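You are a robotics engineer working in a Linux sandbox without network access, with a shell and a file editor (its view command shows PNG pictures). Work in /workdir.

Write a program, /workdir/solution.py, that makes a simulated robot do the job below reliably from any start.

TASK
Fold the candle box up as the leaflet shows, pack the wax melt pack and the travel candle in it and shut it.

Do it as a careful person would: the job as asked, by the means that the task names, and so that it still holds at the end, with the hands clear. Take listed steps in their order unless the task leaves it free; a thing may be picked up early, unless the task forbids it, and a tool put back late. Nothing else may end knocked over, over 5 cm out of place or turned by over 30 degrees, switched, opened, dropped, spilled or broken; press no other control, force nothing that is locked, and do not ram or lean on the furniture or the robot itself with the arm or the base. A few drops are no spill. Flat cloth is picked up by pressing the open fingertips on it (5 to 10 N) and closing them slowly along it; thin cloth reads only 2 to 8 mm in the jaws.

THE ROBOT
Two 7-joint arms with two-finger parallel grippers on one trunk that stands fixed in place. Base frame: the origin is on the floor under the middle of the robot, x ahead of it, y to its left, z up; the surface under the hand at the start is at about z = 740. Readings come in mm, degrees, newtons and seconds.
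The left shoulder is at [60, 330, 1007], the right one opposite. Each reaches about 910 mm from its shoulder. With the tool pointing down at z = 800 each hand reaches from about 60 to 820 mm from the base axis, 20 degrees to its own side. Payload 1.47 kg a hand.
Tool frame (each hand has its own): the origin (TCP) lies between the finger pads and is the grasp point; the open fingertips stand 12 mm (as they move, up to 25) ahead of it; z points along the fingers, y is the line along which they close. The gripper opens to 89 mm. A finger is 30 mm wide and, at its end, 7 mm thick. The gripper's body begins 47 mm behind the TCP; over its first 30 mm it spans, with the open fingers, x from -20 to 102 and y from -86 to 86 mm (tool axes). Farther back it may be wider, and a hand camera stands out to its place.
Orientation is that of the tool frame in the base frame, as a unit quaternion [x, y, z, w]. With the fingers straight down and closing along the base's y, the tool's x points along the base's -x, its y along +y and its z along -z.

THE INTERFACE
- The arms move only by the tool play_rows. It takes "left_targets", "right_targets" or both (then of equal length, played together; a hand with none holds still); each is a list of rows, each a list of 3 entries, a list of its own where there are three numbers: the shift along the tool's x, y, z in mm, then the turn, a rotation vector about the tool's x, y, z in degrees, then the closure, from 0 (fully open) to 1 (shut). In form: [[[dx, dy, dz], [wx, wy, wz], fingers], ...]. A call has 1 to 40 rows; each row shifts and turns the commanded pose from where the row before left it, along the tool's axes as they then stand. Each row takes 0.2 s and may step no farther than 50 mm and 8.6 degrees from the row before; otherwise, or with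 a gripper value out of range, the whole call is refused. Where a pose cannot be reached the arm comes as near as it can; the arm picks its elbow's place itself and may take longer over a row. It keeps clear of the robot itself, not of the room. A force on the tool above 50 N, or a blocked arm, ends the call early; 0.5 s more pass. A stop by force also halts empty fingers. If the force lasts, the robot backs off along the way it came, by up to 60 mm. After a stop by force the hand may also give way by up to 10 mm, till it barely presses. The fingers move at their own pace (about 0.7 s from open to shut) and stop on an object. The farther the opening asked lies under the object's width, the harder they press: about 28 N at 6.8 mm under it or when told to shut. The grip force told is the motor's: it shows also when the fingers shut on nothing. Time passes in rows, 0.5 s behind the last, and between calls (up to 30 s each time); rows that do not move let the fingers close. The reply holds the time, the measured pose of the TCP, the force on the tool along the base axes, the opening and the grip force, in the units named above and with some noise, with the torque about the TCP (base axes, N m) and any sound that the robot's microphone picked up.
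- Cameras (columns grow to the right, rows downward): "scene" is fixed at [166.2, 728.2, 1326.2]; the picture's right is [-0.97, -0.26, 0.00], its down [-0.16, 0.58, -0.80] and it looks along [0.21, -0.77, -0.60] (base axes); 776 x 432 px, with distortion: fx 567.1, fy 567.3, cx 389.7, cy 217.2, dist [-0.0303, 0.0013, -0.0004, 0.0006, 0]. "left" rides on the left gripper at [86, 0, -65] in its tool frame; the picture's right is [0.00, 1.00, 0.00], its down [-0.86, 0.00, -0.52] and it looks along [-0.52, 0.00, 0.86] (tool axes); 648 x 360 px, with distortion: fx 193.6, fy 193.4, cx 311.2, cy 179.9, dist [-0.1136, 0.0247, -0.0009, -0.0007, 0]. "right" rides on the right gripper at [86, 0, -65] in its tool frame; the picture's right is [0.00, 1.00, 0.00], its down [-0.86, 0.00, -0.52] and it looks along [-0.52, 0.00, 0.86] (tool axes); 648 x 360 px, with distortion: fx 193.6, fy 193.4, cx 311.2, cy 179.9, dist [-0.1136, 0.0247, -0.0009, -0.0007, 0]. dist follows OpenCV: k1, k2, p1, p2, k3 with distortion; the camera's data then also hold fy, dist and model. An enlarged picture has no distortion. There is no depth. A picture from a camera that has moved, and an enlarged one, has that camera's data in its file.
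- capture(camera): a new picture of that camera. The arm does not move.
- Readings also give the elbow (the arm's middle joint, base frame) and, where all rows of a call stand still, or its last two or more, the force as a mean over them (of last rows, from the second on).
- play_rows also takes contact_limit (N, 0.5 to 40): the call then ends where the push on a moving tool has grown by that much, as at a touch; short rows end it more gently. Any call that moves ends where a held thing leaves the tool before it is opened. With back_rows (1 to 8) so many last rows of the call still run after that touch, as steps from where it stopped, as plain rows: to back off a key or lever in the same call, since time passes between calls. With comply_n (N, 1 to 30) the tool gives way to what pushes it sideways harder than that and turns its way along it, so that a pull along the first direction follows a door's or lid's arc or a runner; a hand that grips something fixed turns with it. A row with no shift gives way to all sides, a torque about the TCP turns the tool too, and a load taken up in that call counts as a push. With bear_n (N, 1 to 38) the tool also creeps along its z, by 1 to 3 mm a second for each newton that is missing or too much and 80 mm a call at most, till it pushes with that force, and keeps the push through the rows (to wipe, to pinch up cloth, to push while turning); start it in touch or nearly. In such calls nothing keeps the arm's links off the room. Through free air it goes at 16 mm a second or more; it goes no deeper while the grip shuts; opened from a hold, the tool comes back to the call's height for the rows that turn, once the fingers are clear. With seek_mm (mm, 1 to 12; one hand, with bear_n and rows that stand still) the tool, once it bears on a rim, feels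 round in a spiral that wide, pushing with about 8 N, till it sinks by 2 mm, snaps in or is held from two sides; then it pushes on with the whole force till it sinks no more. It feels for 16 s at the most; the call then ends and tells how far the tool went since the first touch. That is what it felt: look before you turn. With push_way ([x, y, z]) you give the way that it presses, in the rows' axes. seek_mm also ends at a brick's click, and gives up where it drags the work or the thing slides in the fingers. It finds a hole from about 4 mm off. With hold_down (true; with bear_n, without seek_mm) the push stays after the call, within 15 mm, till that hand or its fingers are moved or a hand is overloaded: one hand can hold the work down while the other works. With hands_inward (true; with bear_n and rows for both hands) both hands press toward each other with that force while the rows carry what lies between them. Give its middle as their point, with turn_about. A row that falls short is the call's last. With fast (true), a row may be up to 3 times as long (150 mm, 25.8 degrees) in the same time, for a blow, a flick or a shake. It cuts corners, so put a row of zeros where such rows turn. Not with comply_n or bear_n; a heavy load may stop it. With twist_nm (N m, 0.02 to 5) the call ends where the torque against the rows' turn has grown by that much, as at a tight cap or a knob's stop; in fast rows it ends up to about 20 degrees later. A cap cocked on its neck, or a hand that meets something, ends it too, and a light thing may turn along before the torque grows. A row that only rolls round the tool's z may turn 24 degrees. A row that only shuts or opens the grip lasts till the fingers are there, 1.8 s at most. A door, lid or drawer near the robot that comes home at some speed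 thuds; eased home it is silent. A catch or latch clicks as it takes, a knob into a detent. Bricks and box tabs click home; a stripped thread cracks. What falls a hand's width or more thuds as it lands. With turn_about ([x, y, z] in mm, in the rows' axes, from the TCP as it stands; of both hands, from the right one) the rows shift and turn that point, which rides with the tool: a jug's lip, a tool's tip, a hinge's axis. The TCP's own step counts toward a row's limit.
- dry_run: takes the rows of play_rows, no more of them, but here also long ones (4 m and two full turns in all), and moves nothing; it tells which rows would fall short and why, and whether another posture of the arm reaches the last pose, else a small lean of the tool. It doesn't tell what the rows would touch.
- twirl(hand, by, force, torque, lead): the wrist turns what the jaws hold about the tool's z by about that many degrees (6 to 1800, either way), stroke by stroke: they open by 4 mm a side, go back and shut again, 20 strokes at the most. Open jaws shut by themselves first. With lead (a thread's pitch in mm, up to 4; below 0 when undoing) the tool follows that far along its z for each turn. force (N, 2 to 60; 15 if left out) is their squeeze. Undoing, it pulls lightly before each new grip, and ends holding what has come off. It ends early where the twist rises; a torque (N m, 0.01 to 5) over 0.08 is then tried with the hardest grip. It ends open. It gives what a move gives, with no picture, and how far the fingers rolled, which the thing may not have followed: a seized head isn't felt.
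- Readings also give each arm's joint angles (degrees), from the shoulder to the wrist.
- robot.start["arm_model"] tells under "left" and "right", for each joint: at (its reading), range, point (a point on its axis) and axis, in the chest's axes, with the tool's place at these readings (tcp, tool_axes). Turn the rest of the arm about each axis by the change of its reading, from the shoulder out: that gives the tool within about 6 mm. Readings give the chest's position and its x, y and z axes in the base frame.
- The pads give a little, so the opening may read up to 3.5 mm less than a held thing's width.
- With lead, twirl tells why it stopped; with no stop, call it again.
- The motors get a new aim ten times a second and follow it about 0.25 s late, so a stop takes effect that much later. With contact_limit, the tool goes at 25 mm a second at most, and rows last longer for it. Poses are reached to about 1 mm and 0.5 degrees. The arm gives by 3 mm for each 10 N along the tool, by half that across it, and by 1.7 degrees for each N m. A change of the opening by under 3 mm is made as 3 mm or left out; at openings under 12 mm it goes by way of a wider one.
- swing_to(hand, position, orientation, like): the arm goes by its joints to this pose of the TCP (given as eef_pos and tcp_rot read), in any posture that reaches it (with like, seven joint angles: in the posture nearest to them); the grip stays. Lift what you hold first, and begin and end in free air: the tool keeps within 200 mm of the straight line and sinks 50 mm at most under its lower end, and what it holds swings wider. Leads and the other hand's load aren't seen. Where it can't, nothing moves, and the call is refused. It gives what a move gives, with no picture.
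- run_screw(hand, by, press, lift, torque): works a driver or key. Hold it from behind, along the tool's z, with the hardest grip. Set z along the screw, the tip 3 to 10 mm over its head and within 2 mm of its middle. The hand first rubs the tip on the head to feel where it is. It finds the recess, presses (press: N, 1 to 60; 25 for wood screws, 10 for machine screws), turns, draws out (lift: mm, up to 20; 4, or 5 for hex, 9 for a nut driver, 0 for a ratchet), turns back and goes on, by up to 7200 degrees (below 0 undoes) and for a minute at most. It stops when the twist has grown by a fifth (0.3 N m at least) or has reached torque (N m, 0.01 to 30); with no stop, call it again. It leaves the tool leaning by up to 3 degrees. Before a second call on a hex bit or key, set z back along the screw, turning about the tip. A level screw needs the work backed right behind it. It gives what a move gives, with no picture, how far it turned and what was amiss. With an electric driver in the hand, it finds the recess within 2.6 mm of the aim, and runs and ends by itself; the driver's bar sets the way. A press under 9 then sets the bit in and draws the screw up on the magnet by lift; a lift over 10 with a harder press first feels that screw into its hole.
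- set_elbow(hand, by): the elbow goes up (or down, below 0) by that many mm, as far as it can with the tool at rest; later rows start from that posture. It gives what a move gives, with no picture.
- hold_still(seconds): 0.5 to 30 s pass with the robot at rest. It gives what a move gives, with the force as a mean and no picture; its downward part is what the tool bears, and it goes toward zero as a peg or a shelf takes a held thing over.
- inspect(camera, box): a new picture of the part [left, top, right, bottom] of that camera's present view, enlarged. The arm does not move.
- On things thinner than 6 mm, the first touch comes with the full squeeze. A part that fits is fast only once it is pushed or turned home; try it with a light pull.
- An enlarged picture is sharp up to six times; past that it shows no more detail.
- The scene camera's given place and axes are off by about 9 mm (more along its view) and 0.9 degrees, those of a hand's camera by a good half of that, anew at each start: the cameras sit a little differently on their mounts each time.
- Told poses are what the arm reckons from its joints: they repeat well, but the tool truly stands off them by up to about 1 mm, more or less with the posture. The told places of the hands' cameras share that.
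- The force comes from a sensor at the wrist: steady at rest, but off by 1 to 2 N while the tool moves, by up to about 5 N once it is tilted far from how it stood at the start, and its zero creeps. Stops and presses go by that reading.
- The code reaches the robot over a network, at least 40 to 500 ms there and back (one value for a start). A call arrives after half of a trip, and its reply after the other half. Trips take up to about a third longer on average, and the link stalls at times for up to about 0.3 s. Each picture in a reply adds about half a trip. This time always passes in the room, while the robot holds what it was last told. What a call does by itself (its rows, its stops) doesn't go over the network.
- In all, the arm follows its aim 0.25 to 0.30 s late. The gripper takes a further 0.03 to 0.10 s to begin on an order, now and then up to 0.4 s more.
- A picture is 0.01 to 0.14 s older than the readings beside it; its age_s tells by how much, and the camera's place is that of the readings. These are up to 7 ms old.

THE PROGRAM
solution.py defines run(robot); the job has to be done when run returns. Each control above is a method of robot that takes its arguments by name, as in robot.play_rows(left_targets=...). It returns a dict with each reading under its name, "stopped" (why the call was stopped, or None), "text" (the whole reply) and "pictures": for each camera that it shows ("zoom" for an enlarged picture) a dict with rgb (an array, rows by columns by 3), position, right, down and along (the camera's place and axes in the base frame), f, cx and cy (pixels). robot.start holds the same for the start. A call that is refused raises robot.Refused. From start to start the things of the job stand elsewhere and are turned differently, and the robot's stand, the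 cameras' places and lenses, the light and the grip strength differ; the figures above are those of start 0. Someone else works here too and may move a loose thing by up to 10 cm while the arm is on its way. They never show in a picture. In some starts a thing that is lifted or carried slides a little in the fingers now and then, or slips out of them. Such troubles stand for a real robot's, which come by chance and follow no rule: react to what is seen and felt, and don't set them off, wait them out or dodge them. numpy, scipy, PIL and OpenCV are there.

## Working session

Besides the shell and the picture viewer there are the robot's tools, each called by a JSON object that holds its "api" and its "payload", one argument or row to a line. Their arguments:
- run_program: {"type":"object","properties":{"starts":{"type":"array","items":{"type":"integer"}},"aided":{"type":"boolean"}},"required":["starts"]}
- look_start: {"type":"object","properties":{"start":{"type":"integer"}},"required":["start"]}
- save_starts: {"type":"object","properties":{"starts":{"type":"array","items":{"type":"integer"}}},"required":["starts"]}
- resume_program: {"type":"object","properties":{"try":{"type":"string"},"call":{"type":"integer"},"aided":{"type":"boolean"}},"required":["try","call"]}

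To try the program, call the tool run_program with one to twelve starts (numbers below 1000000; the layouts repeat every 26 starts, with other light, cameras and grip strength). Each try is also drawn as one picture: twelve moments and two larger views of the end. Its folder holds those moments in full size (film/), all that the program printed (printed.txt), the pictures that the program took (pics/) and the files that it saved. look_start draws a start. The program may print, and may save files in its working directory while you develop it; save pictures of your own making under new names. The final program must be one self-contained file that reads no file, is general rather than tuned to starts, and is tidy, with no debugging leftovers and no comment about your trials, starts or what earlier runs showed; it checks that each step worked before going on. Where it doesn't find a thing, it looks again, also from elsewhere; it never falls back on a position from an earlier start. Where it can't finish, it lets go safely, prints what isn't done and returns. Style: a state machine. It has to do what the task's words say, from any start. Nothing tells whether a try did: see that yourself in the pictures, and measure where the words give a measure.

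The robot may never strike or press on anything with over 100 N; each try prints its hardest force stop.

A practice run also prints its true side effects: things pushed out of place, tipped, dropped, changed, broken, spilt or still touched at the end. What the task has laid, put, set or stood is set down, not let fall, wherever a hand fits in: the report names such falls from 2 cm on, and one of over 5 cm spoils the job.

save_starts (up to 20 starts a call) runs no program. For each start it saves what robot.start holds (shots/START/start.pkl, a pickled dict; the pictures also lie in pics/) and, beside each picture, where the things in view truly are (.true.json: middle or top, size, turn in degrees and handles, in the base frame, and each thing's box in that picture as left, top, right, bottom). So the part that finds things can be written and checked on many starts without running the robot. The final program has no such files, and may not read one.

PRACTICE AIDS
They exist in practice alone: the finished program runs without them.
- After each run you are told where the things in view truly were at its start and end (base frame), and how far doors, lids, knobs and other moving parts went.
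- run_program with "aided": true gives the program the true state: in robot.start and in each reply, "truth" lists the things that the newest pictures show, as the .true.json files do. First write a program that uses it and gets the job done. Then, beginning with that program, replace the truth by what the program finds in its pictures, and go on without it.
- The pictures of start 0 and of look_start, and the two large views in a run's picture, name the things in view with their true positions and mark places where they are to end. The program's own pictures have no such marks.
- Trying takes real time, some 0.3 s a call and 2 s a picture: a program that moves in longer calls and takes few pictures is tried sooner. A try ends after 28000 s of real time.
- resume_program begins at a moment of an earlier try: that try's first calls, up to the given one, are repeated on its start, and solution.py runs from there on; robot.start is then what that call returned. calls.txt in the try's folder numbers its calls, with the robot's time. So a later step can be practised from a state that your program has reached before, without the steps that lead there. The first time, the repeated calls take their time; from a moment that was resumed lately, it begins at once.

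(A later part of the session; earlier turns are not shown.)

```bash
cd /workdir; cat src/p3_job.py | head -520
```

```text
# ---------------------------------------------------------------------------- the workbench

class Bench(Body):
    """The hands at the box: keeps track of it and turns box-frame places into waypoints."""

    def __init__(self, robot):
        super().__init__(robot)
        self.cameras = {}
        self.box = dict.fromkeys([*HINGES, "rise", "pitch"], 0.0)
        self.front, self.rear = self.hands
        self.places, self.packed, self.lid_pressed = {}, [], False
        self.edge = self.cloths = self.region = self.snag = None
        self.turned = 0

    def to_base(self, point):
        return vec(self.box["x"], self.box["y"], TABLE) + box_axes(self.box) @ point

    def to_box(self, point):
        return box_axes(self.box).T @ (point - self.to_base((0, 0, 0)))

    def along(self, *direction):
        return box_axes(self.box) @ direction

    def way(self, point, axes, width, offset=None):
        """The waypoint that has a point of the tool (else its tip's middle) at a point of the box."""
        offset = (0, 0, tip_depth(width)) if offset is None else offset
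        return Way(self.to_base(point - axes @ offset),
                   box_axes(self.box) @ axes * (1, self.box["mirror"], 1), closure(width))

    def pad_way(self, point, axes, width, side, x=0.0):
        """Likewise for the tip of the pad that lies toward one side."""
        return self.way(point, axes, width, (x, np.sign(axes[:, 1] @ side) * width / 2, tip_depth(width)))

    def pivoted(self, way, point, axis, angle):
        """A waypoint turned about a line of the box frame."""
        axes, centre = box_axes(self.box), self.to_base(point)
        spin = axes @ turn(axis, angle) @ axes.T
        return Way(centre + spin @ (way.position - centre), spin @ way.axes, way.closure)

    def tip(self, hand, x=0.0):
        return self.to_box(hand.position + hand.axes @ (x, 0, tip_depth(hand.width)))

    def push(self, hand):
        """The force that the hand exerts, in the box frame."""
        return -box_axes(self.box).T @ hand.force

    def view(self, hand, picture):
        if hand not in self.cameras:
            self.cameras[hand] = Camera(picture)
        return View(self.cameras[hand], picture, self.left.solids() + self.right.solids())

    def look(self, *hands):
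        return [self.view(hand, self.call("capture", camera=hand.name)["pictures"][hand.name])
                for hand in hands or self.hands]

    def step_back(self):
        """Lifts the hands that are in free air, for another view."""
        for hand in self.hands:
            if hand.position[2] > TABLE + 85:
                with suppress(Failed):
                    self.move(hand, hand.shifted(50 * UP))

    def locate(self, *forms, **loose):
        """Measures the box's place and the hinges named, which may be off by the degrees given.

        Of the forms given, it takes the one that matches best.
        """
        guesses = [{**self.box, **form} for form in forms] or [self.box]
        folded = [key for key in HINGES if any(guess[key] > 3 for guess in guesses)]
        spread = {"x": 12, "y": 12, "yaw": 6, "pitch": 0.3, "rise": 0.5, **dict.fromkeys(folded, 2.5), **loose}
        steps = {"x": 32, "y": 32, "yaw": 12, **{key: off for key, off in loose.items() if off > 5}}

        def best_fit(**place):
            fits = [(fit_box(views, start, spread), guess) for guess in ({**each, **place} for each in guesses)
                    for start in (guess, match_box(views, guess, steps))]
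            return max(fits, key=lambda pair: np.divide(*pair[0].agreement.sum(axis=0) + (0, 30)))
        for _ in range(3):
            views = self.look()
            fit, guess = best_fit()
            if loose and np.hypot(fit.box["x"] - guess["x"], fit.box["y"] - guess["y"]) > 10:
                fit, guess = best_fit(**{key: fit.box[key] for key in ("x", "y", "yaw")})
            matched, telling = fit.agreement.sum(axis=0)
            if matched > 0.6 * telling and max(fit.doubt[key] for key in ("x", "y", "yaw")) < 1:
                self.box = {**guess, **{key: fit.box[key] for key in ("x", "y", "yaw", *loose)}}
                return
            self.step_back()
        raise Failed("the box was not to be made out")

    def end_of(self, hand):
        """The sign of Y on the side from which a hand comes."""
        return -1 if hand is self.front else 1

    def side_hands(self, place):
        """The hands for the near and the far side of a box at this place, so that the arms do not cross."""
        beyond = place["y"] - 200 * box_axes({**self.box, **place})[1, 0]
        return self.hands[::-1] if beyond > 0 else self.hands

    def unpacked(self):
        return [item for item in (WAX, CANDLE) if item.name not in self.packed]

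    def item_corners(self):
        """The corners of the items that were seen on the table."""
        return [corner for item in self.unpacked() if item.name in self.places
                for corner in placed(item.shape, self.places[item.name])]

    def clear_stretch(self):
        """A y at which a finger has room beside the far edge."""
        things = [self.to_box(corner)[:2] for corner in self.item_corners()]

        def room(y):
            return min([40] + [np.linalg.norm(thing - (-122, y)) for thing in things]) - abs(y - 5) / 20
        return max(range(-40, 46, 5), key=room)

    def work_place(self, best, nearest_edge, half_width):
        """Where to work on the box: between the cloths, at the best x that edge and items allow."""
        mirror = self.box["mirror"]
        nearest_item = min((x for x, _, _ in self.item_corners()), default=np.inf)
        least, most = np.add(self.cloths, (325, -225) if mirror > 0 else (222, -302))
        return {"x": max(self.edge + nearest_edge, min(best, nearest_item - half_width - 10)),
                "y": min(max(0, least), most), "yaw": 90.0 + 90 * mirror}

    def hold(self, hand, point, axes, force, height=2 * HALF):
        """Keeps a point pressed down with the shut fingers, and looks whether it is the right one."""
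        self.move(hand, *(self.way((*point, height + z), axes, 0) for z in (55, 20, 9, 4)))
        self.bear(hand, force, -UP, stay=True)
        self.require(self.push(hand)[2] < -force / 2, "the holding hand found nothing to press on")
        self.locate()
        self.require(np.linalg.norm(self.tip(hand)[:2] - point) < 12, "the box has moved")

    def stand_on(self, hand, force, sideways):
        """Keeps a hand pressed down, its arm eased till it pushes sideways only as much as given."""
        self.bear(hand, force, -UP, stay=True)
        for _ in range(4):
            excess = self.push(hand)[:2] - sideways
            if np.linalg.norm(excess) < 1.5:
                break
            self.bear(hand, force, -UP, 1.0, stay=True, shift=self.along(*-excess / 1.2, 0))

    def pinch(self, hand, way, thickness=2 * HALF):
        """Shuts the fingers and makes sure of what is between them."""
        self.move(hand, way._replace(closure=1.0))
        self.check_pinch(hand, thickness)

    def check_pinch(self, hand, thickness=2 * HALF):
        self.require(thickness - 1.5 < hand.width < thickness + 2,
                     f"the {hand.name} hand's fingers are {hand.width:.1f} mm apart, not {thickness:.1f}")

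    def feel(self, hand, way_at, depth, direction, force, stiffness):
        """Goes deeper or back along a line till the hand pushes with about this force."""
        idle = self.push(hand) @ direction
        for _ in range(6):
            self.move(hand, *[way_at(depth)] * 2, step=4)
            missing = force - (self.push(hand) @ direction - idle)
            if abs(missing) < 1.2:
                return depth
            depth += np.clip(missing / stiffness, -4, 4)
        raise Failed("the finger did not find its touch")

    def let_go(self):
        """Sets down what is held, opens the fingers and takes both hands away, upward."""
        for hand in self.hands:
            hand.aim_where_it_is()
            try:
                if hand.width > 40 and closure(hand.width) < hand.aim.closure - 0.02:
                    self.move(hand, hand.shifted(-70 * UP), contact_limit=3, step=4)
                if hand.position[2] < TABLE + 200:
                    width = min(hand.width + 12, OPEN) if hand.width > 1 else 0
                    self.move(hand, *[hand.shifted(width=width)] * 3)
                    self.move(hand, hand.shifted(-45 * hand.axes[:, 2]), step=12)
                self.rise(180, hand)
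            except Failed as trouble:
                print(f"The {hand.name} hand could not draw back fully: {trouble}.")


def lid_frame(back, lid=0.0):
    """The lid's hinge, the direction along the lid and its inner face's normal."""
    angle = back + lid
    return (vec(0, FLOOR_Y + WALL * cosd(back), HALF + WALL * sind(back)),
            vec(0, cosd(angle), sind(angle)), vec(0, -sind(angle), cosd(angle)))


def lid_point(back, lid, x, along, inward):
    hinge, direction, normal = lid_frame(back, lid)
    return hinge + x * X + along * direction + inward * normal


# ---------------------------------------------------------------------------- the job

class Job(Bench):
    """The states: each is a method that returns the name of the next one."""

    TRIES = 4
    AFTER_TROUBLE = {"free_blank": "check_snag", "fold_front_wall": "check_front_wall", "tuck_wings": "check_lid",
                     "raise_lid": "check_lid", "tuck_flap": "check_lid", "press_lid": "check_lid"}

    def run(self, state="survey"):
        tries = Counter()
        while state != "done":
            tries[state] += 1
            if tries[state] > self.TRIES * (3 if state.startswith(("check", "make")) else 1):
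                print(f"Not done: {state.replace('_', ' ')} and the steps after it.")
                return
            try:
                if state != "survey":
                    self.rehearse(state)
                state = getattr(self, state)()
            except Failed as trouble:
                print(f"{state}: {trouble}.")
                self.let_go()
                state = self.AFTER_TROUBLE.get(state, state)
        print("The box is folded, packed and shut.")

    def rehearse(self, state):
        """Learns a state's waypoints. At the near side the hand is turned round if that is much easier."""
        self.turned = 0
        self.script = Rehearsal(self).plan(state)
        if state.endswith("near_side"):
            self.turned = 180
            script = Rehearsal(self).plan(state)
            if self.effort(script) + 15 < self.effort(self.script):
                self.script = script
            else:
                self.turned = 0

    # -- finding things

    def survey(self):
        """Finds the blank and the items, and from the blank's views how the cameras sit."""
        pictures = self.readings.get("pictures") or {}
        at_start = all(hand.name in pictures for hand in self.hands)
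        sights = [[self.view(hand, pictures[hand.name]) for hand in self.hands] if at_start else self.look()]
        for swivel in (175, 270, 175, 90, 175, 270):
            match, x, y, _ = find_blank(sights[-1])
            self.spread_hands(*((x, y) if match > 0.4 else (440, 60)), swivel)
            sights = sights[-2:] + [self.look()]
            if len(sights) == 3 and swivel == 270 and self.calibrate(sum(sights, [])):
                break
        else:
            raise Failed("the blank was not found")
        views = sum(sights, [])
        mirror = self.box["mirror"] = 1 if cosd(self.box["yaw"]) < 0 else -1
        self.front, self.rear = self.hands[::mirror]
        self.edge, right, left = work_area(views, self.box)
        self.cloths, self.snag = (right, left), find_snag(views, self.box)
        self.right.chain.side_room = 506 - (left + right) / 2
        x, y = PLAN[..., 0], PLAN[..., 1]
        self.region = (x > self.edge) & (x < self.edge + 400) & (y > right - 80) & (y < left + 100)
        for item in (WAX, CANDLE):
            place = find_item(item, views, self.region)
            if place:
                self.places[item.name] = place
        return "crease_near_side"

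    def spread_hands(self, x, y, swivel):
        """Poses both hands over a spot, their cameras turned so far from the robot by way of inboard."""
        ahead, apart, height = {90: (0, 190, 260), 175: (45, 165, 220), 270: (0, 120, 160)}[swivel]
        self.approach({hand: Way(vec(max(x, 420) + ahead, min(y, 90) + side * apart, TABLE + height),
                                 tool(180 + side * swivel), 0.0)
                       for hand, side in zip(self.hands, (1, -1))})

    def calibrate(self, views):
        """Fits the blank and both cameras' mounts to views of it; tells whether they all agree."""
        cameras = list(self.cameras.values())
        for camera in cameras:
            camera.error[:] = 0
        match, x, y, yaw = find_blank(views)
        guess = {**self.box, "x": x, "y": y, "yaw": yaw, "mirror": 1}
        fit = fit_box(views, guess, {"x": 20, "y": 20, "yaw": 6}, cameras, (14, 12, 9, 6, 4, 3, 3))
        self.box = fit.box
        return match > 0.3 and len(fit.agreement) > 4 and all(a > 0.6 * b for a, b in fit.agreement)

    # -- leaflet, step 2: the sides

    def crease_near_side(self):
        """Holds the near side flat and lifts the rest, so that the side then stands off the table."""
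        holder, hand = self.side_hands(self.box)
        y, end = self.clear_stretch(), self.end_of(hand)
        holding, axes = tool(90 * end + self.turned, 12, -45 * end), tool(90 * end, 4, 180)
        self.approach({holder: self.way((88, y, 110), holding, 0), hand: self.way((-85, y, 110), axes, 70)})
        self.locate(near=8)
        self.hold(holder, (88, y), holding, 25)
        self.box.update(rise=max(self.box["near"], 0), near=0.0)
        for _ in range(3):
            self.lift_far_edge(hand, axes, y)
            self.box["rise"] = 12.0
            self.locate(rise=8)
            if self.box["rise"] > 7:
                self.rise(100, holder)
                self.box.update(near=self.box["rise"], rise=0.0)
                return "fold_near_side"
        self.box.update(near=self.box["rise"], rise=0.0)
        raise Failed("the blank's far edge slid off the finger")

    def lift_far_edge(self, hand, axes, y):
        """Presses a pad against the far edge and takes it along, upward, by friction."""
        length = 2 * FLOOR_X + SIDE

        def at(radius, height, angle=0.0):
            point = (FLOOR_X - radius * cosd(angle), y, height + radius * sind(angle))
            return self.pad_way(point, axes, 70, -X)
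        low = max(self.box["rise"] - 1.0, 0) if self.box["rise"] > 2 else 0
        self.move(hand, *(at(length + 8, z, low) for z in (45, 15, 6, 6)))
        height = 0 if low else -self.feel(hand, lambda depth: at(length + 8, -depth), -1, -UP, 2.5, 3.3)
        radius = length - self.feel(hand, lambda depth: at(length - depth, height, low), 4, X, 7.5, 1.3)
        self.move(hand, *(at(radius, height, angle) for angle in np.linspace(low, 36, 12)))
        self.wait(1.5)
        self.move(hand, *(at(radius, height, angle) for angle in (32, 28, 24, 20)),
                  at(length + 18, height, 20), self.way((-90, y, 135), axes, 70))

    def fold_near_side(self):
        hand, holder = self.side_hands(self.box)
        self.fold_side("near", 1, hand, holder, 30 * self.end_of(hand))
        return "crease_far_side" if self.snag is None else "free_blank"

    def near_wall(self, end, height, width):
        """A hand astride the near wall, its camera toward one end."""
        lean = 90 - self.box["near"] - 2
        point = vec(FLOOR_X, -10 * end, HALF) + height * vec(sind(lean), 0, cosd(lean))
        return self.way(point, tool(90 * end, lean, 0), width)

    def free_blank(self):
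        """Pinches the cloth in which the blank's end is caught, and draws the blank out of it."""
        left, right = self.hands
        end = self.end_of(left)
        wall, caught = partial(self.near_wall, -end), self.to_box(self.snag)

        def over_cloth(height, width):
            return self.way(caught + height * UP, tool(90 * end, 12, 90 * end), width)

        def slide_blank(way, **options):
            before = right.position
            reply = self.move(right, way, **options)
            self.box["x"], self.box["y"] = (self.to_base((0, 0, 0)) + right.position - before)[:2]
            return reply["stopped"]
        self.approach({left: over_cloth(120, 60), right: wall(100, 30)})
        self.locate()
        caught = self.to_box(self.snag)
        self.move(left, over_cloth(45, 60))
        self.move(left, over_cloth(5, 60), contact_limit=6, step=4)
        height = self.tip(left)[2]
        self.move(left, *(over_cloth(height - sink, width) for sink, width in enumerate(np.linspace(48, 0, 4))))
        self.move(left, over_cloth(height + 10, 0), step=2)
        self.require(left.width > 1, "the cloth is not in the fingers")
        self.locate()
        self.move(right, *(wall(z, 30) for z in (100, 70, 45, 30, 14)))
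        self.pinch(right, right.aim)
        grip, line = right.aim, self.along(*unit(caught - (FLOOR_X, 0, 0)))
        held = slide_blank(right.shifted(self.snag - 115 * line - self.to_base(caught)), contact_limit=11, step=5)
        self.check_pinch(right)
        if held:
            slide_blank(grip, step=10)
        self.play({left: [left.shifted(width=50)] * 2, right: [right.shifted(width=30)] * 2})
        self.rise(130, left, right)
        self.require(not held, "the cloth did not come off the blank")
        return "crease_far_side"

    def check_snag(self):
        """Looks anew where a cloth lies on the blank."""
        views = []
        for swivel in (175, 270):
            self.spread_hands(self.box["x"], self.box["y"], swivel)
            views += self.look()
        self.locate(near=8)
        self.snag = find_snag(views, self.box) if views else None
        return "crease_far_side" if self.snag is None else "free_blank"

    def crease_far_side(self):
        """Slides the blank by its near wall into free room, then lifts it off the held far side."""
        goal = self.work_place(400, 90, 112)
        hand, holder = self.side_hands(goal)
        end = self.end_of(holder)
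        holding, spot, wall = tool(90 * end, 30, 180), (-86, 25 * end), partial(self.near_wall, end)
        outward = holder.chain.outward
        self.approach({hand: wall(100, 30),
                       holder: Way(self.to_base(155 * UP) + (90, 150 * outward, 0), tool(90 * outward, 10), 1.0)})
        self.locate()
        self.move(hand, *(wall(height, 30) for height in (70, 45, 30, 17)))
        self.pinch(hand, hand.aim)
        self.box.update(goal)
        self.play({hand: divide(hand.aim, wall(17, 0), 16),
                   holder: divide(holder.aim, self.way((-85, 60 * end, 110), tool(90 * end, 25, 180), 0), 16)})
        self.check_pinch(hand)
        self.locate()
        self.hold(holder, spot, holding, 22)
        grip = hand.aim

        def lifted(*angles):
            return [self.pivoted(grip, (-FLOOR_X, 0, HALF), -Y, angle) for angle in angles]
        self.move(hand, *lifted(*range(4, 39, 2)))
        self.wait(2)
        self.check_pinch(hand)
        self.move(hand, *lifted(*range(34, 13, -4)))
        self.move(holder, self.way((-85, 40 * end, 100), holding, 0))
        self.rise(100, holder)
        self.move(hand, *lifted(10, 6, 3, 0), *[grip._replace(closure=closure(30))] * 2, wall(100, 30))
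        self.box["far"] = 15.0
        return "fold_far_side"

    def fold_far_side(self):
        holder, hand = self.side_hands(self.work_place(400, 90, 112))
        self.fold_side("far", -1, hand, holder, self.clear_stretch())
        return "fold_front_ears"

    def fold_side(self, name, side, hand, holder, y):
        """Runs a slanted pad under the side's edge and folds it well past upright, as it springs back."""
        outward, slant, width, bite = side * X, 30, 22, 11
        end = self.end_of(hand)
        axes = tool(self.turned - 90 * side * end, slant, 90 - 90 * side)
        holding = tool(-90 * side * end, 15, 90 + 90 * side)
        ramp = -axes[:, 2]
        lowest = 1 + PAD_THICKNESS * sind(slant)

        def beside(height):
            return self.pad_way((side * (FLOOR_X + SIDE + 7), y, height), axes, width, outward)

        def under(angle):
            across = cosd(angle) * outward + sind(angle) * UP
            edge = (vec(side * FLOOR_X, y, HALF) + SIDE * across
                    + HALF * (sind(angle) * outward - cosd(angle) * UP))
            if angle < 90 - slant:
                return self.pad_way(edge - ramp * min(bite, (edge[2] - lowest) / cosd(slant)), axes, width, outward)
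            return self.pad_way(edge - bite * across, axes, width, outward)
        spot = (-side * 32, y - end * 10)
        self.approach({hand: beside(100), holder: self.way((*spot, 100), holding, 0)})
        self.locate(**{name: 8})
        self.hold(holder, spot, holding, 30)
        self.move(hand, beside(55), beside(20), beside(10), beside(lowest))
        self.move(hand, *map(under, np.linspace(12, 133, 28)), step=5)
        self.wait(9)
        self.move(hand, *map(under, np.linspace(133, 62, 10)))
        self.move(hand, hand.shifted(self.along(*25 * ramp)))
        self.rise(110, hand, holder)
        self.box[name] = 77.0
        self.locate(**{name: 12})
        self.require(self.box[name] > 65, f"the {name} side stands at only {self.box[name]:.0f} degrees")

    # -- leaflet, step 3: the ears

    def fold_front_ears(self):
        self.fold_ears("front", -1, self.front, self.rear)
        return "fold_back_ears"

    def fold_back_ears(self):
        self.fold_ears("back", 1, self.rear, self.front)
        return "fold_front_wall"

    def fold_ears(self, name, end, hand, holder):
        """Pinches each ear from above and turns it about its hinge."""
        holding, spot = tool(-90 * end, 10, -90 * end), (0, -end * 128)

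        def ear(side, angle, width, height=20, out=0):
            across = cosd(angle) * end * Y - sind(angle) * side * X
            point = vec(side * (FLOOR_X + out), end * EAR_Y, height) + 32 * across
            return self.way(point, frame(-UP, side * across), width)
        self.approach({holder: self.way((*spot, 110), holding, 0), hand: ear(1, 0, 30, 110)})
        self.locate()
        self.hold(holder, spot, holding, 18)
        for wall, side in (("near", 1), ("far", -1)):
            if self.box[f"{wall} {name} ear"] > 45:
                continue
            self.move(hand, *(ear(side, 0, 30, height, 6) for height in (90, 55, 40, 28, 20)))
            self.pinch(hand, ear(side, 0, 0))
            self.move(hand, *(ear(side, angle, 0) for angle in np.linspace(0, 142, 20)[1:]))
            self.wait(5)
            self.check_pinch(hand)
            self.box[f"{wall} {name} ear"] = 83.0
            self.move(hand, *(ear(side, angle, 0) for angle in np.linspace(142, 80, 9)[1:]),
                      *[ear(side, 80, 24)] * 3, ear(side, 80, 24, 90))
        self.rise(110, holder)

    # -- leaflet, steps 4 and 5: the front wall, rolled in over the ears

    def fold_front_wall(self):
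        """Raises the front flap with a finger, rolls it over the ears and presses its tabs home."""
        front, rear = self.front, self.rear
        gripping, x = tool(90, 18, 90), -33

        def wall(lift, width, out=0):
            return self.way((FLOOR_X + out, 12, 9.6 + lift), gripping, width)

        def finger(x, y, z, lean, side, back=0.0):
            return self.way((x, y, z), tool(180, lean, -90), 0, (0, side, tip_depth(0) - back))

        def heading(angle):
            return vec(-cosd(angle), sind(angle))

        def raising(angle, shift):
            point = (vec(shift - FLOOR_Y, HALF) + 87.3 * heading(angle) + HALF * heading(angle - 90)
                     - 15 * heading(max(angle, 60)))
            return finger(np.interp(angle, (45, 85), (20, x)), *point, np.interp(angle, (60, 90), (30, 15)), 13, 8.5)

        def rolling(angle, radius, *tool_point):
            point = (vec(-63, 40.3) + WALL_TOP * heading(min(angle, 140)) + radius * heading(angle)
                     + HALF * heading(angle - 90))
            return finger(x, *point, *tool_point)
        self.approach({front: finger(20, -170, 90, 30, 6.5), rear: wall(100, 30, 5)})
        self.locate()
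        self.move(rear, wall(100, 30, 5), wall(45, 30, 5), wall(28, 30, 5), wall(14, 30, 4), wall(0, 30, 4))
        self.pinch(rear, wall(0, 0))
        self.box["near"] = 88.0
        self.locate()
        grip = rear.aim

        def lifted(height):
            return grip._replace(position=grip.position + height * UP)
        if self.box["front"] < 30:
            self.move(rear, lifted(58), step=15)
            self.check_pinch(rear)
            self.move(front, finger(20, -170, 30, 30, 6.5))
            self.move(front, raising(22, -28), raising(22, -7), step=8)
            self.play({rear: [lifted(height) for height in (40, 20, 0)],
                       front: [raising(22, shift) for shift in (-6, -3, 1)]}, step=8)
        self.move(rear, lifted(-7))
        if self.box["inner"] < 40:
            self.move(front, *(raising(angle, 1) for angle in np.linspace(22, 90, 18)))
            self.move(front, *(rolling(angle, 27, np.interp(angle, (110, 170), (15, 0)), 6.5)
                               for angle in range(110, 181, 10)), step=3)
        else:
```

```bash
cd /workdir; sed -n 520,940p src/p3_job.py
```

```text
        else:
            self.move(front, finger(x, -66, 90, 0, -6.5), finger(x, -66, 60, 0, -6.5))
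            self.move(front, finger(x, -66, 38, 0, -6.5), finger(x, -38, 38, 0, -6.5), step=2.5)
        self.move(front, rolling(184, 22, 0, -6.5),
                  *(rolling(angle, radius, 0, -6.5) for angle, radius in ((195, 24), (210, 27), (225, 31), (233, 35))),
                  step=2.5)
        self.move(front, *(rolling(angle, radius, 0, -13, 8.5)
                           for angle, radius in ((245, 25), (258, 25), (270, 25), (282, 26))), step=2)
        self.move(front, *[finger(x, -50, 4.5, 0, 0)] * 3, step=3)
        self.bear(front, 13, self.along(0, -1, 0))
        self.stand_on(front, 32, (0, -4))
        self.move(rear, *[rear.shifted(width=26)] * 3, rear.shifted(75 * UP, 26))
        self.box.update(WALL_LOCKED, top=60, inner=118)
        self.box["x"], self.box["y"] = self.to_base((0, self.tip(front)[1] + 44, 0))[:2]
        pressing = tool(130, 30, 40)
        self.approach({rear: self.way((65, -30, 110), pressing, 0)})
        self.locate()
        self.move(rear, *(self.way((50, FRONT_MIDDLE - 3, z), pressing, 0) for z in (85, 65, 52)))
        for force in (20, 32, 38):
            heard = self.bear(rear, force, -UP)["text"]
            if "click" in heard or self.tip(rear)[2] < 38:
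                break
        self.move(rear, rear.shifted(50 * UP), step=12)
        self.move(front, front.shifted(self.along(0, 12, 18)), step=4)
        self.rise(130, front, rear)
        return "check_front_wall"

    def check_front_wall(self):
        """Looks whether the front wall stays up by itself."""
        self.approach({self.rear: self.way((0, 130, 170), tool(90), OPEN),
                       self.front: self.way((20, -100, 130), tool(180), OPEN)})
        self.locate(WALL_LOCKED, WALL_CURLED, WALL_RAISED, WALL_FLAT, front=5)
        return "crease_lid" if self.box["front"] > 80 else "fold_front_wall"

    # -- leaflet, steps 6 and 7: the back wall, the wings and the flap

    def crease_lid(self):
        """Tips the box forward by its front wall, so that the other hand can pinch the lid's parts."""
        front, rear = self.front, self.rear
        foot, rest = (0, -65, 0), 50

        def tipped(way, tilt):
            return self.pivoted(way, foot, X, tilt)

        def wall(width, tilt=0, lift=0):
            return tipped(self.way((20, FRONT_MIDDLE, 16 + lift), tool(180), width), tilt)

        def wing(side, width, tilt, back, fold=0, away=0, lead=0):
            hinge, along, normal = lid_frame(back)
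            across = cosd(fold) * side * X + sind(fold) * normal
            slant = 10 if side < 0 else 2
            shaft = cosd(slant) * along + sind(slant) * across
            point = hinge + side * LID_X * X + 80 * along + 22 * across + away * shaft + lead * (normal + along / 3)
            return tipped(self.way(point, frame(-shaft, -side * across), width), tilt)

        def flap(width, tilt, back, fold=0, away=0):
            hinge, along, normal = lid_frame(back)
            shaft = cosd(fold) * along + sind(fold) * normal
            return tipped(self.way(hinge + LID * along + (8 + away) * shaft, frame(-shaft, -X), width), tilt)

        def together(*stations):
            moments = np.vstack([np.linspace(a, b, 7)[1:] for a, b in zip(stations, stations[1:])])
            self.play({front: [wall(0, tilt) for tilt in moments[:, 0]],
                       rear: [wing(-1, 0, tilt, back, fold, 0, lead) for tilt, back, fold, lead in moments]})

        def take(way_at):
            """Pinches a panel, coming from beyond its edge; way_at takes the opening and the distance."""
            self.move(rear, way_at(60, 10), step=20)
            self.move(rear, *[way_at(0, 0)] * 3)
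            self.check_pinch(rear)
        self.approach({rear: self.way((0, 260, 240), tool(90), 60)})
        self.approach({front: wall(34, 0, 110)})
        self.locate(**{key: 12 for key in ("back", "near wing", "far wing", "flap") if self.box[key] > 3})
        self.move(front, *(wall(34, 0, lift) for lift in (60, 36, 24, 12, 0)))
        self.pinch(front, front.aim, 9.4)
        self.box.update(self.work_place(440, 130, 95))
        back, fold = self.box["back"], self.box["far wing"]
        tilt = 45 - back / 2
        self.move(front, *divide(front.aim, wall(0), 6), *(wall(0, angle) for angle in np.linspace(0, tilt, 10)))
        self.check_pinch(front, 9.4)
        self.approach({rear: wing(-1, 60, tilt, back, fold, 90)})
        take(lambda width, away: wing(-1, width, tilt, back, fold, away))
        self.box["back"] = 46.0
        together((tilt, back, fold, 0), (25, max(back, 20), fold, 5), (5, 55, fold, 7), (5, 92, fold, 7))
        self.wait(5)
        together((5, 92, fold, 7), (20, rest, fold, 0))
        for side, name in ((-1, "far wing"), (1, "near wing")):
            fold = self.box[name]
            if side > 0:
                self.approach({rear: wing(side, 60, 20, rest, fold, 90)})
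                take(lambda width, away: wing(1, width, 20, rest, fold, away))
            self.box[name] = 51.0
            self.move(rear, *(wing(side, 0, 20, rest, angle) for angle in np.linspace(fold, 96, 15)[1:]))
            self.check_pinch(rear)
            self.move(rear, *(wing(side, 0, 20, rest, angle) for angle in np.linspace(96, 51, 8)[1:]),
                      *[wing(side, 30, 20, rest, 51)] * 3, wing(side, 30, 20, rest, 51, 90))
        fold = self.box["flap"]
        self.move(rear, flap(60, 20, rest, fold, 55))
        take(lambda width, away: flap(width, 20, rest, fold, away))
        tilts = np.linspace(20, 0, 6)[1:]
        self.play({front: [wall(0, tilt) for tilt in tilts],
                   rear: [flap(0, tilt, rest, max(fold, 20 - tilt)) for tilt in tilts]})
        self.move(front, *[wall(34)] * 3, wall(34, 0, 60), self.way((20, -220, 150), tool(180), 34))
        self.box["flap"] = 54.0
        self.move(rear, *(flap(0, 0, *pair) for pair in np.linspace((rest, max(fold, 20)), (22, 100), 14)))
        self.wait(2)
        self.check_pinch(rear)
        self.move(rear, *(flap(0, 0, *pair) for pair in np.linspace((22, 100), (rest, 54), 9)),
                  *[flap(40, 0, rest, 54)] * 3, flap(40, 0, rest, 54, 70))
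        self.rise(260, rear)
        self.locate(back=10, lid=8)
        self.require(self.box["back"] > 30, "the back wall's fold did not take")
        return "make_room" if self.in_the_way() else self.packing_step()

    # -- packing

    def packing_step(self):
        return ("pack_wax", "pack_candle", "tuck_wings")[len(self.packed)]

    def grasp_of(self, item):
        """Where in the box frame an item was last seen, and where the camera of the hand that takes it points."""
        place = self.places[item.name]
        across = self.box["mirror"] * (place["yaw"] - self.box["yaw"]) + 90
        camera = item.camera + (across - item.camera + 90) % 180 - 90 if item is WAX else item.camera
        return self.to_box(vec(place["x"], place["y"], TABLE))[:2], camera

    def free_place(self):
        """The nearest place at which the box leaves room to take the next item, or else to shut it."""
        if not self.unpacked():
            return self.work_place(min(480, self.edge + 255), 130, 0)
        item, (right, left) = self.unpacked()[0], self.cloths
        if item.name not in self.places or np.abs(self.grasp_of(item)[0]).max() < FLOOR_X + 20:
            return self.box
        spot, camera = self.grasp_of(item)
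        gripper = np.array([gripper_balls(*self.way((*spot, z), tool(camera), 80)[:2]) for z in (8, 35, 60)])
        card = np.vstack([point for solid in box_solids(self.box) for point in np.linspace(solid[1:], solid[:-1], 4)])
        shifts = [vec(x, y, 0) for x, y in product((0, -20, -40), range(-80, 81, 20)) if x == y == 0 or (
            self.box["x"] + x > self.edge + 90 and right + 180 < self.box["y"] + y < left - 150)]
        x, y, _ = min(shifts, key=lambda shift: np.linalg.norm(shift) / 100 + crowding(
            gripper, np.c_[card + shift, np.full(len(card), 5)]))
        return {"x": self.box["x"] + x, "y": self.box["y"] + y}

    def in_the_way(self):
        place = self.free_place()
        return np.hypot(place["x"] - self.box["x"], place["y"] - self.box["y"]) > 19

    def aside(self, hand):
        """Where a hand waits, out of the other's way and with the box in view."""
        return self.way((0, -220, 180) if hand is self.front else (0, 260, 220), tool(180), OPEN)

    def make_room(self):
        """Slides the box by its front wall."""
        front = self.front

        def wall(width, height):
            return self.way((34, FRONT_MIDDLE, height), tool(180), width)
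        self.approach({self.rear: self.aside(self.rear)})
        self.approach({front: wall(28, 125)})
        self.locate()
        self.move(front, *(wall(28, height) for height in (76, 52, 40, 28, 20)))
        self.pinch(front, front.aim, 9.4)
        self.box.update(self.free_place())
        self.move(front, wall(0, 20), step=10)
        self.move(front, *[wall(28, 20)] * 3, wall(28, 110))
        return self.packing_step()

    def pack_wax(self):
        return self.pack(WAX)

    def pack_candle(self):
        return self.pack(CANDLE)

    def seek(self, item, *hands):
        """Looks for an item near where it was; if need be all over, from higher up and with both cameras."""
        last = self.places.get(item.name)
        near = last is None or np.hypot(PLAN[..., 0] - last["x"], PLAN[..., 1] - last["y"]) < 140
        for region in (self.region & near, self.region, self.region):
            place = find_item(item, self.look(*hands), region)
            if place:
                self.places[item.name] = place
                return
            self.step_back()
            hands = self.hands
        raise Failed(f"the {item.name} was not found")

    def pack(self, item):
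        """Carries an item, low over the table and round the raised lid, to its slot."""
        firm, slack, low, carry = item.width - 4, item.width + 6, 8, 56

        def at(spot, height, camera, width):
            return self.way((*spot, height), tool(camera), width, (0, 0, tip_depth(item.width)))

        def check_hold(trouble):
            self.require(abs(hand.width - item.width) < 2.5, f"the {item.name} {trouble}")
        if item.name not in self.places:
            self.seek(item)
        spot, camera = self.grasp_of(item)
        hand = self.rear if spot[1] > 0 else self.front
        self.approach({self.other(hand): self.aside(self.other(hand))})
        self.approach({hand: at(spot, 185, camera, 80)})
        self.locate()
        for height in (90, 45, 42):
            self.seek(item, hand)
            if self.in_the_way():
                self.rise(185, hand)
                return "make_room"
            before, (spot, camera) = spot, self.grasp_of(item)
            self.require(height == 90 or np.linalg.norm(spot - before) < 15, f"the {item.name} has moved")
            outside = np.abs(spot).max() > FLOOR_X
            wide = 80 if outside else item.width + 12
            self.move(hand, at(spot, height, camera, wide))
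        self.move(hand, at(spot, low, camera, wide), contact_limit=8, step=5)
        self.require(self.tip(hand)[2] < 20, f"a finger landed on the {item.name}")
        self.move(hand, *[at(spot, low, camera, firm)] * 4)
        self.move(hand, at(spot, carry, camera, firm), step=13)
        check_hold("is not in the fingers")
        start = hand.aim
        self.locate()
        route = [at(item.slot, carry, item.camera, firm)]
        if spot[1] > 50:
            route[:0] = [at((min(spot[0], -165), spot[1]), carry, camera, firm),
                         *(at(point, carry, item.camera, firm) for point in ((-155, 50), (-110, item.slot[1])))]
        self.move(hand, *route)
        check_hold("slipped out")
        self.move(hand, at(item.slot, low - 2, item.camera, firm), contact_limit=3, step=4)
        if self.tip(hand)[2] > 22:
            self.move(hand, *route[::-1], start)
            self.require(False, f"the {item.name} did not reach the box's floor")
        self.move(hand, *[hand.shifted(width=slack)] * 3)
        self.move(hand, at(item.slot, 70, item.camera, slack), step=20)
        self.move(hand, at(item.slot, 120, item.camera, OPEN))
        self.check_packed(item, hand)
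        self.rise(200, hand)
        self.packed.append(item.name)
        return "make_room" if self.in_the_way() else self.packing_step()

    def check_packed(self, item, hand):
        place = find_item(item, self.look(hand), self.region, TABLE + 2 * HALF)
        self.require(place, f"the {item.name} is not to be seen in the box")
        self.places[item.name] = place
        reach = np.abs([self.to_box(corner) for corner in placed(item.shape, place)]).max(axis=0)
        self.require(reach[0] < FLOOR_X + 4 and reach[1] < FLOOR_Y + 4, f"the {item.name} is not in the box")

    # -- leaflet, step 8: shutting

    def on_lid(self, back, lid, squeeze, lean, gap=-1.0, along=86):
        """The rear hand with one finger on the lid's back and the other beside the far wing."""
        point = lid_point(back, lid, 15 + squeeze, along, -HALF - gap)
        return self.pad_way(point, turn(X, -lean) @ tool(90, 15, 180), 80, X, -PAD_HALF_WIDTH)

    def tuck_wings(self):
        """Swings the lid over and holds both wings in while they enter between the sides."""
        front, rear = self.front, self.rear
        holding = turn(X, 35) @ tool(180)

        def at_wing(opening, x, inward=18, along=76):
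            return self.way(lid_point(90, 90 - opening, x, along, inward), turn(X, 15) @ tool(180, 25, 0), 0,
                            (PAD_HALF_WIDTH, 0, tip_depth(0)))

        def behind(y, z):
            way = self.on_lid(self.box["back"], self.box["lid"], -19, 50, 25, 92)
            return way._replace(position=way.position + self.along(0, y, z))
        self.approach({rear: self.way((0, 270, 230), tool(90), 80)})
        self.approach({front: self.way((45, -58, 130), holding, 0), rear: behind(70, 90)})
        self.locate(back=8, lid=8)
        self.hold(front, (45, -57), holding, 10, 46)
        sprung, upright, over = (self.box["back"], self.box["lid"], 50), (92, self.box["lid"], 44), (92, 40, 44)
        self.move(rear, behind(70, 20), behind(0, 0))
        self.move(rear, self.on_lid(*sprung[:2], -19, 50, 0, 92), step=8)
        self.move(rear, *(self.on_lid(back, lid, -19, lean, 0, 92)
                          for back, lid, lean in (*np.linspace(sprung, upright, 14), *np.linspace(upright, over, 7))))
        self.wait(6)
        self.move(rear, self.on_lid(92, 38, -19, 44), step=2)
        self.move(front, self.way((60, -80, 65), holding, 0), self.way((125, -80, 80), holding, 0))
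        self.rise(90, front)
        self.move(front, at_wing(52, 100), at_wing(52, 94), at_wing(52, 83))
        self.play({rear: [self.on_lid(92, 38, squeeze, 44) for squeeze in (-12, -6, 0, 0)],
                   front: [at_wing(52, 62.5 - squeeze) for squeeze in (-12, -6, 0, 0)]}, step=3)
        openings = np.linspace(46, 26, 9)
        self.play({rear: [self.on_lid(91, 89 - opening, 0, min(44, opening + 2)) for opening in openings],
                   front: [at_wing(opening, 62.5) for opening in openings]}, step=4)
        self.play({rear: [self.on_lid(91, 63, -15, 28)], front: [at_wing(26, 80)]}, step=4)
        self.move(front, at_wing(26, 92), at_wing(26, 92, -70, 130))
        self.move(rear, self.on_lid(91, 63, -18, 28), *[self.on_lid(91, 69, -18, 22)] * 3, step=4)
        self.wait(6)
        self.move(rear, rear.shifted(self.along(-6, 4, 12)), step=3)
        self.move(rear, rear.shifted(self.along(-10, 30, 50)))
        return "check_lid"

    def check_lid(self):
        """Looks along the front wall and from behind how far the box is shut, and names the step that is due."""
        self.approach({self.front: self.way((35, -58, 130), tool(180), OPEN),
                       self.rear: self.way((-70, 130, 190), tool(135), OPEN)})
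        self.locate(SPRUNG_OPEN, WINGS_IN, FLAP_OUTSIDE, FLAP_IN, back=8, lid=8, flap=5)
        swing = self.box["back"] + self.box["lid"]
        if self.box["near wing"] < 80:
            return "make_room" if self.in_the_way() else "tuck_wings"
        if swing < 163:
            return "tuck_flap"
        if self.flap_hangs_out():
            return "raise_lid"
        return "done" if self.lid_pressed and 173 < swing < 203 else "press_lid"

    def flap_hangs_out(self):
        """Looks from above whether there is card just before the front wall."""
        view, = self.look(self.front)
        strip = np.array([[self.to_base((x, -71, 40)) for x in range(-35, 36, 5)]])
        return view.sample(view.card, strip).mean() > 0.5

    def at_back(self, y, z=36):
        """The rear hand with a fingertip's edge behind the box."""
        return self.way((0, y, z), tool(90, 30, 90), 0, FINGER_EDGE)

    def raise_lid(self):
        """Lifts the lid by its flap, so that the flap can swing over the front wall."""
        front, rear = self.front, self.rear

        def under_flap(y, z):
            return self.way((0, y, z), tool(180, 40, -90), 0, (0, PAD_THICKNESS, tip_depth(0)))
        self.approach({front: under_flap(-110, 120), rear: self.at_back(120, 130)})
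        self.locate()
        self.play({rear: [self.at_back(110, 110), self.at_back(85)],
                   front: [under_flap(-105, 90), under_flap(-95, 24)]})
        self.play({rear: [self.at_back(65)], front: [under_flap(-68, 24)]}, step=5)
        self.move(front, under_flap(-68, 49), step=3)
        self.play({rear: [self.at_back(85)], front: [under_flap(-95, 49)]}, step=8)
        self.rise(130, front, rear)
        return "check_lid"

    def tuck_flap(self):
        """Folds the flap in with a fingertip on its face, which then takes it down behind the front wall."""
        front, rear = self.front, self.rear
        _, ahead, level = lid_point(self.box["back"], self.box["lid"], 0, LID, 0)

        def at_flap(y, z):
            return self.way((0, y, z), tool(-90, 5, 90), 0, FINGER_EDGE)
        self.approach({front: at_flap(-100, 150), rear: self.at_back(120, 130)})
        self.locate()
        self.play({rear: [self.at_back(110, 110), self.at_back(85)],
                   front: [at_flap(-100, 130), at_flap(-88, level - 9)]})
        self.move(rear, self.at_back(61), step=4)
        self.move(front, at_flap(ahead - 22, level - 9), step=5)
        self.play({front: [at_flap(ahead + y, level - z) for y, z in ((-14, 12), (-8, 14), (-2, 15), (-2, 15))],
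                   rear: [self.at_back(y) for y in (59, 55, 50, 50)]}, step=2)
        self.bear(rear, 11, self.along(0, -1, 0), 1.6, stay=True)
        self.move(front, at_flap(ahead - 2, 60), step=1.5)
        self.require(self.push(front)[2] > -12, "the flap has landed on the front wall")
        self.move(front, *[at_flap(ahead - 2, 42)] * 2, step=1.5)
        flap, back = (self.tip(hand, FINGER_EDGE[0])[1] for hand in (front, rear))
        self.play({front: [at_flap(flap - 4, 44), at_flap(flap - 14, 48)],
                   rear: [self.at_back(back + 12), self.at_back(back + 25)]}, step=4)
        self.rise(130, front, rear)
        self.box["x"], self.box["y"] = self.to_base((0, back - 65, 0))[:2]
        return "check_lid"

    def press_lid(self):
        """Presses the front wall's top flat, then the lid till it lies level with the walls."""
        def at(y, height):
            return self.way((0, y, height), tool(-90), 0)
        self.approach({self.front: at(-33, 100)})
        self.locate()
        self.move(self.front, at(-70, 65), at(-70, 50))
        self.bear(self.front, 30, -UP, stay=True)
        self.wait(6)
        self.rise(90, self.front)
        self.move(self.front, at(-33, 90), at(-33, 65))
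        self.move(self.front, at(-33, 39.5), step=3)
        self.wait(8)
        self.move(self.front, at(-33, 50), step=3)
        self.rise(140, self.front)
        self.lid_pressed = True
        return "check_lid"


class Rehearsal(Job):
    """Goes through a state without the robot, to learn the waypoints that follow each approach."""

    def __init__(self, job):
        vars(self).update(copy.deepcopy(vars(job), {id(job.robot): None, id(job.cameras): None}))

    def plan(self, state):
        self.script = []
        getattr(self, state)()
        return self.script

    def play(self, paths, approaching=(), **options):
        for ways in zip(*paths.values()):
            for hand, way in zip(paths, ways):
                hand.aim = way
                self.readings[hand.name + "_eef_pos"] = way.position
                self.readings[hand.name + "_tcp_rot"] = Rotation.from_matrix(way.axes).as_quat()
            self.script.append(Moment({hand.name: hand.aim for hand in self.hands}, approaching))
        return {"text": "", "stopped": "contact_limit" in options}

    def approach(self, hovers):
        self.play({hand: [hover] for hand, hover in hovers.items()}, [hand.name for hand in hovers])

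    def feel(self, hand, way_at, depth, *_):
        return depth

    def seek(self, item, *hands):
        self.places.setdefault(item.name, {"x": self.edge + 320, "y": self.box["y"], "z": TABLE, "yaw": 0.0})

    def tip(self, hand, x=0.0):
        return self.to_box(hand.aim.position + hand.aim.axes @ (x, 0, tip_depth(0)))

    def skip(self, *_, **__):
        return []

    wait = require = look = locate = check_packed = flap_hangs_out = skip


def run(robot):
    Job(robot).run()
```

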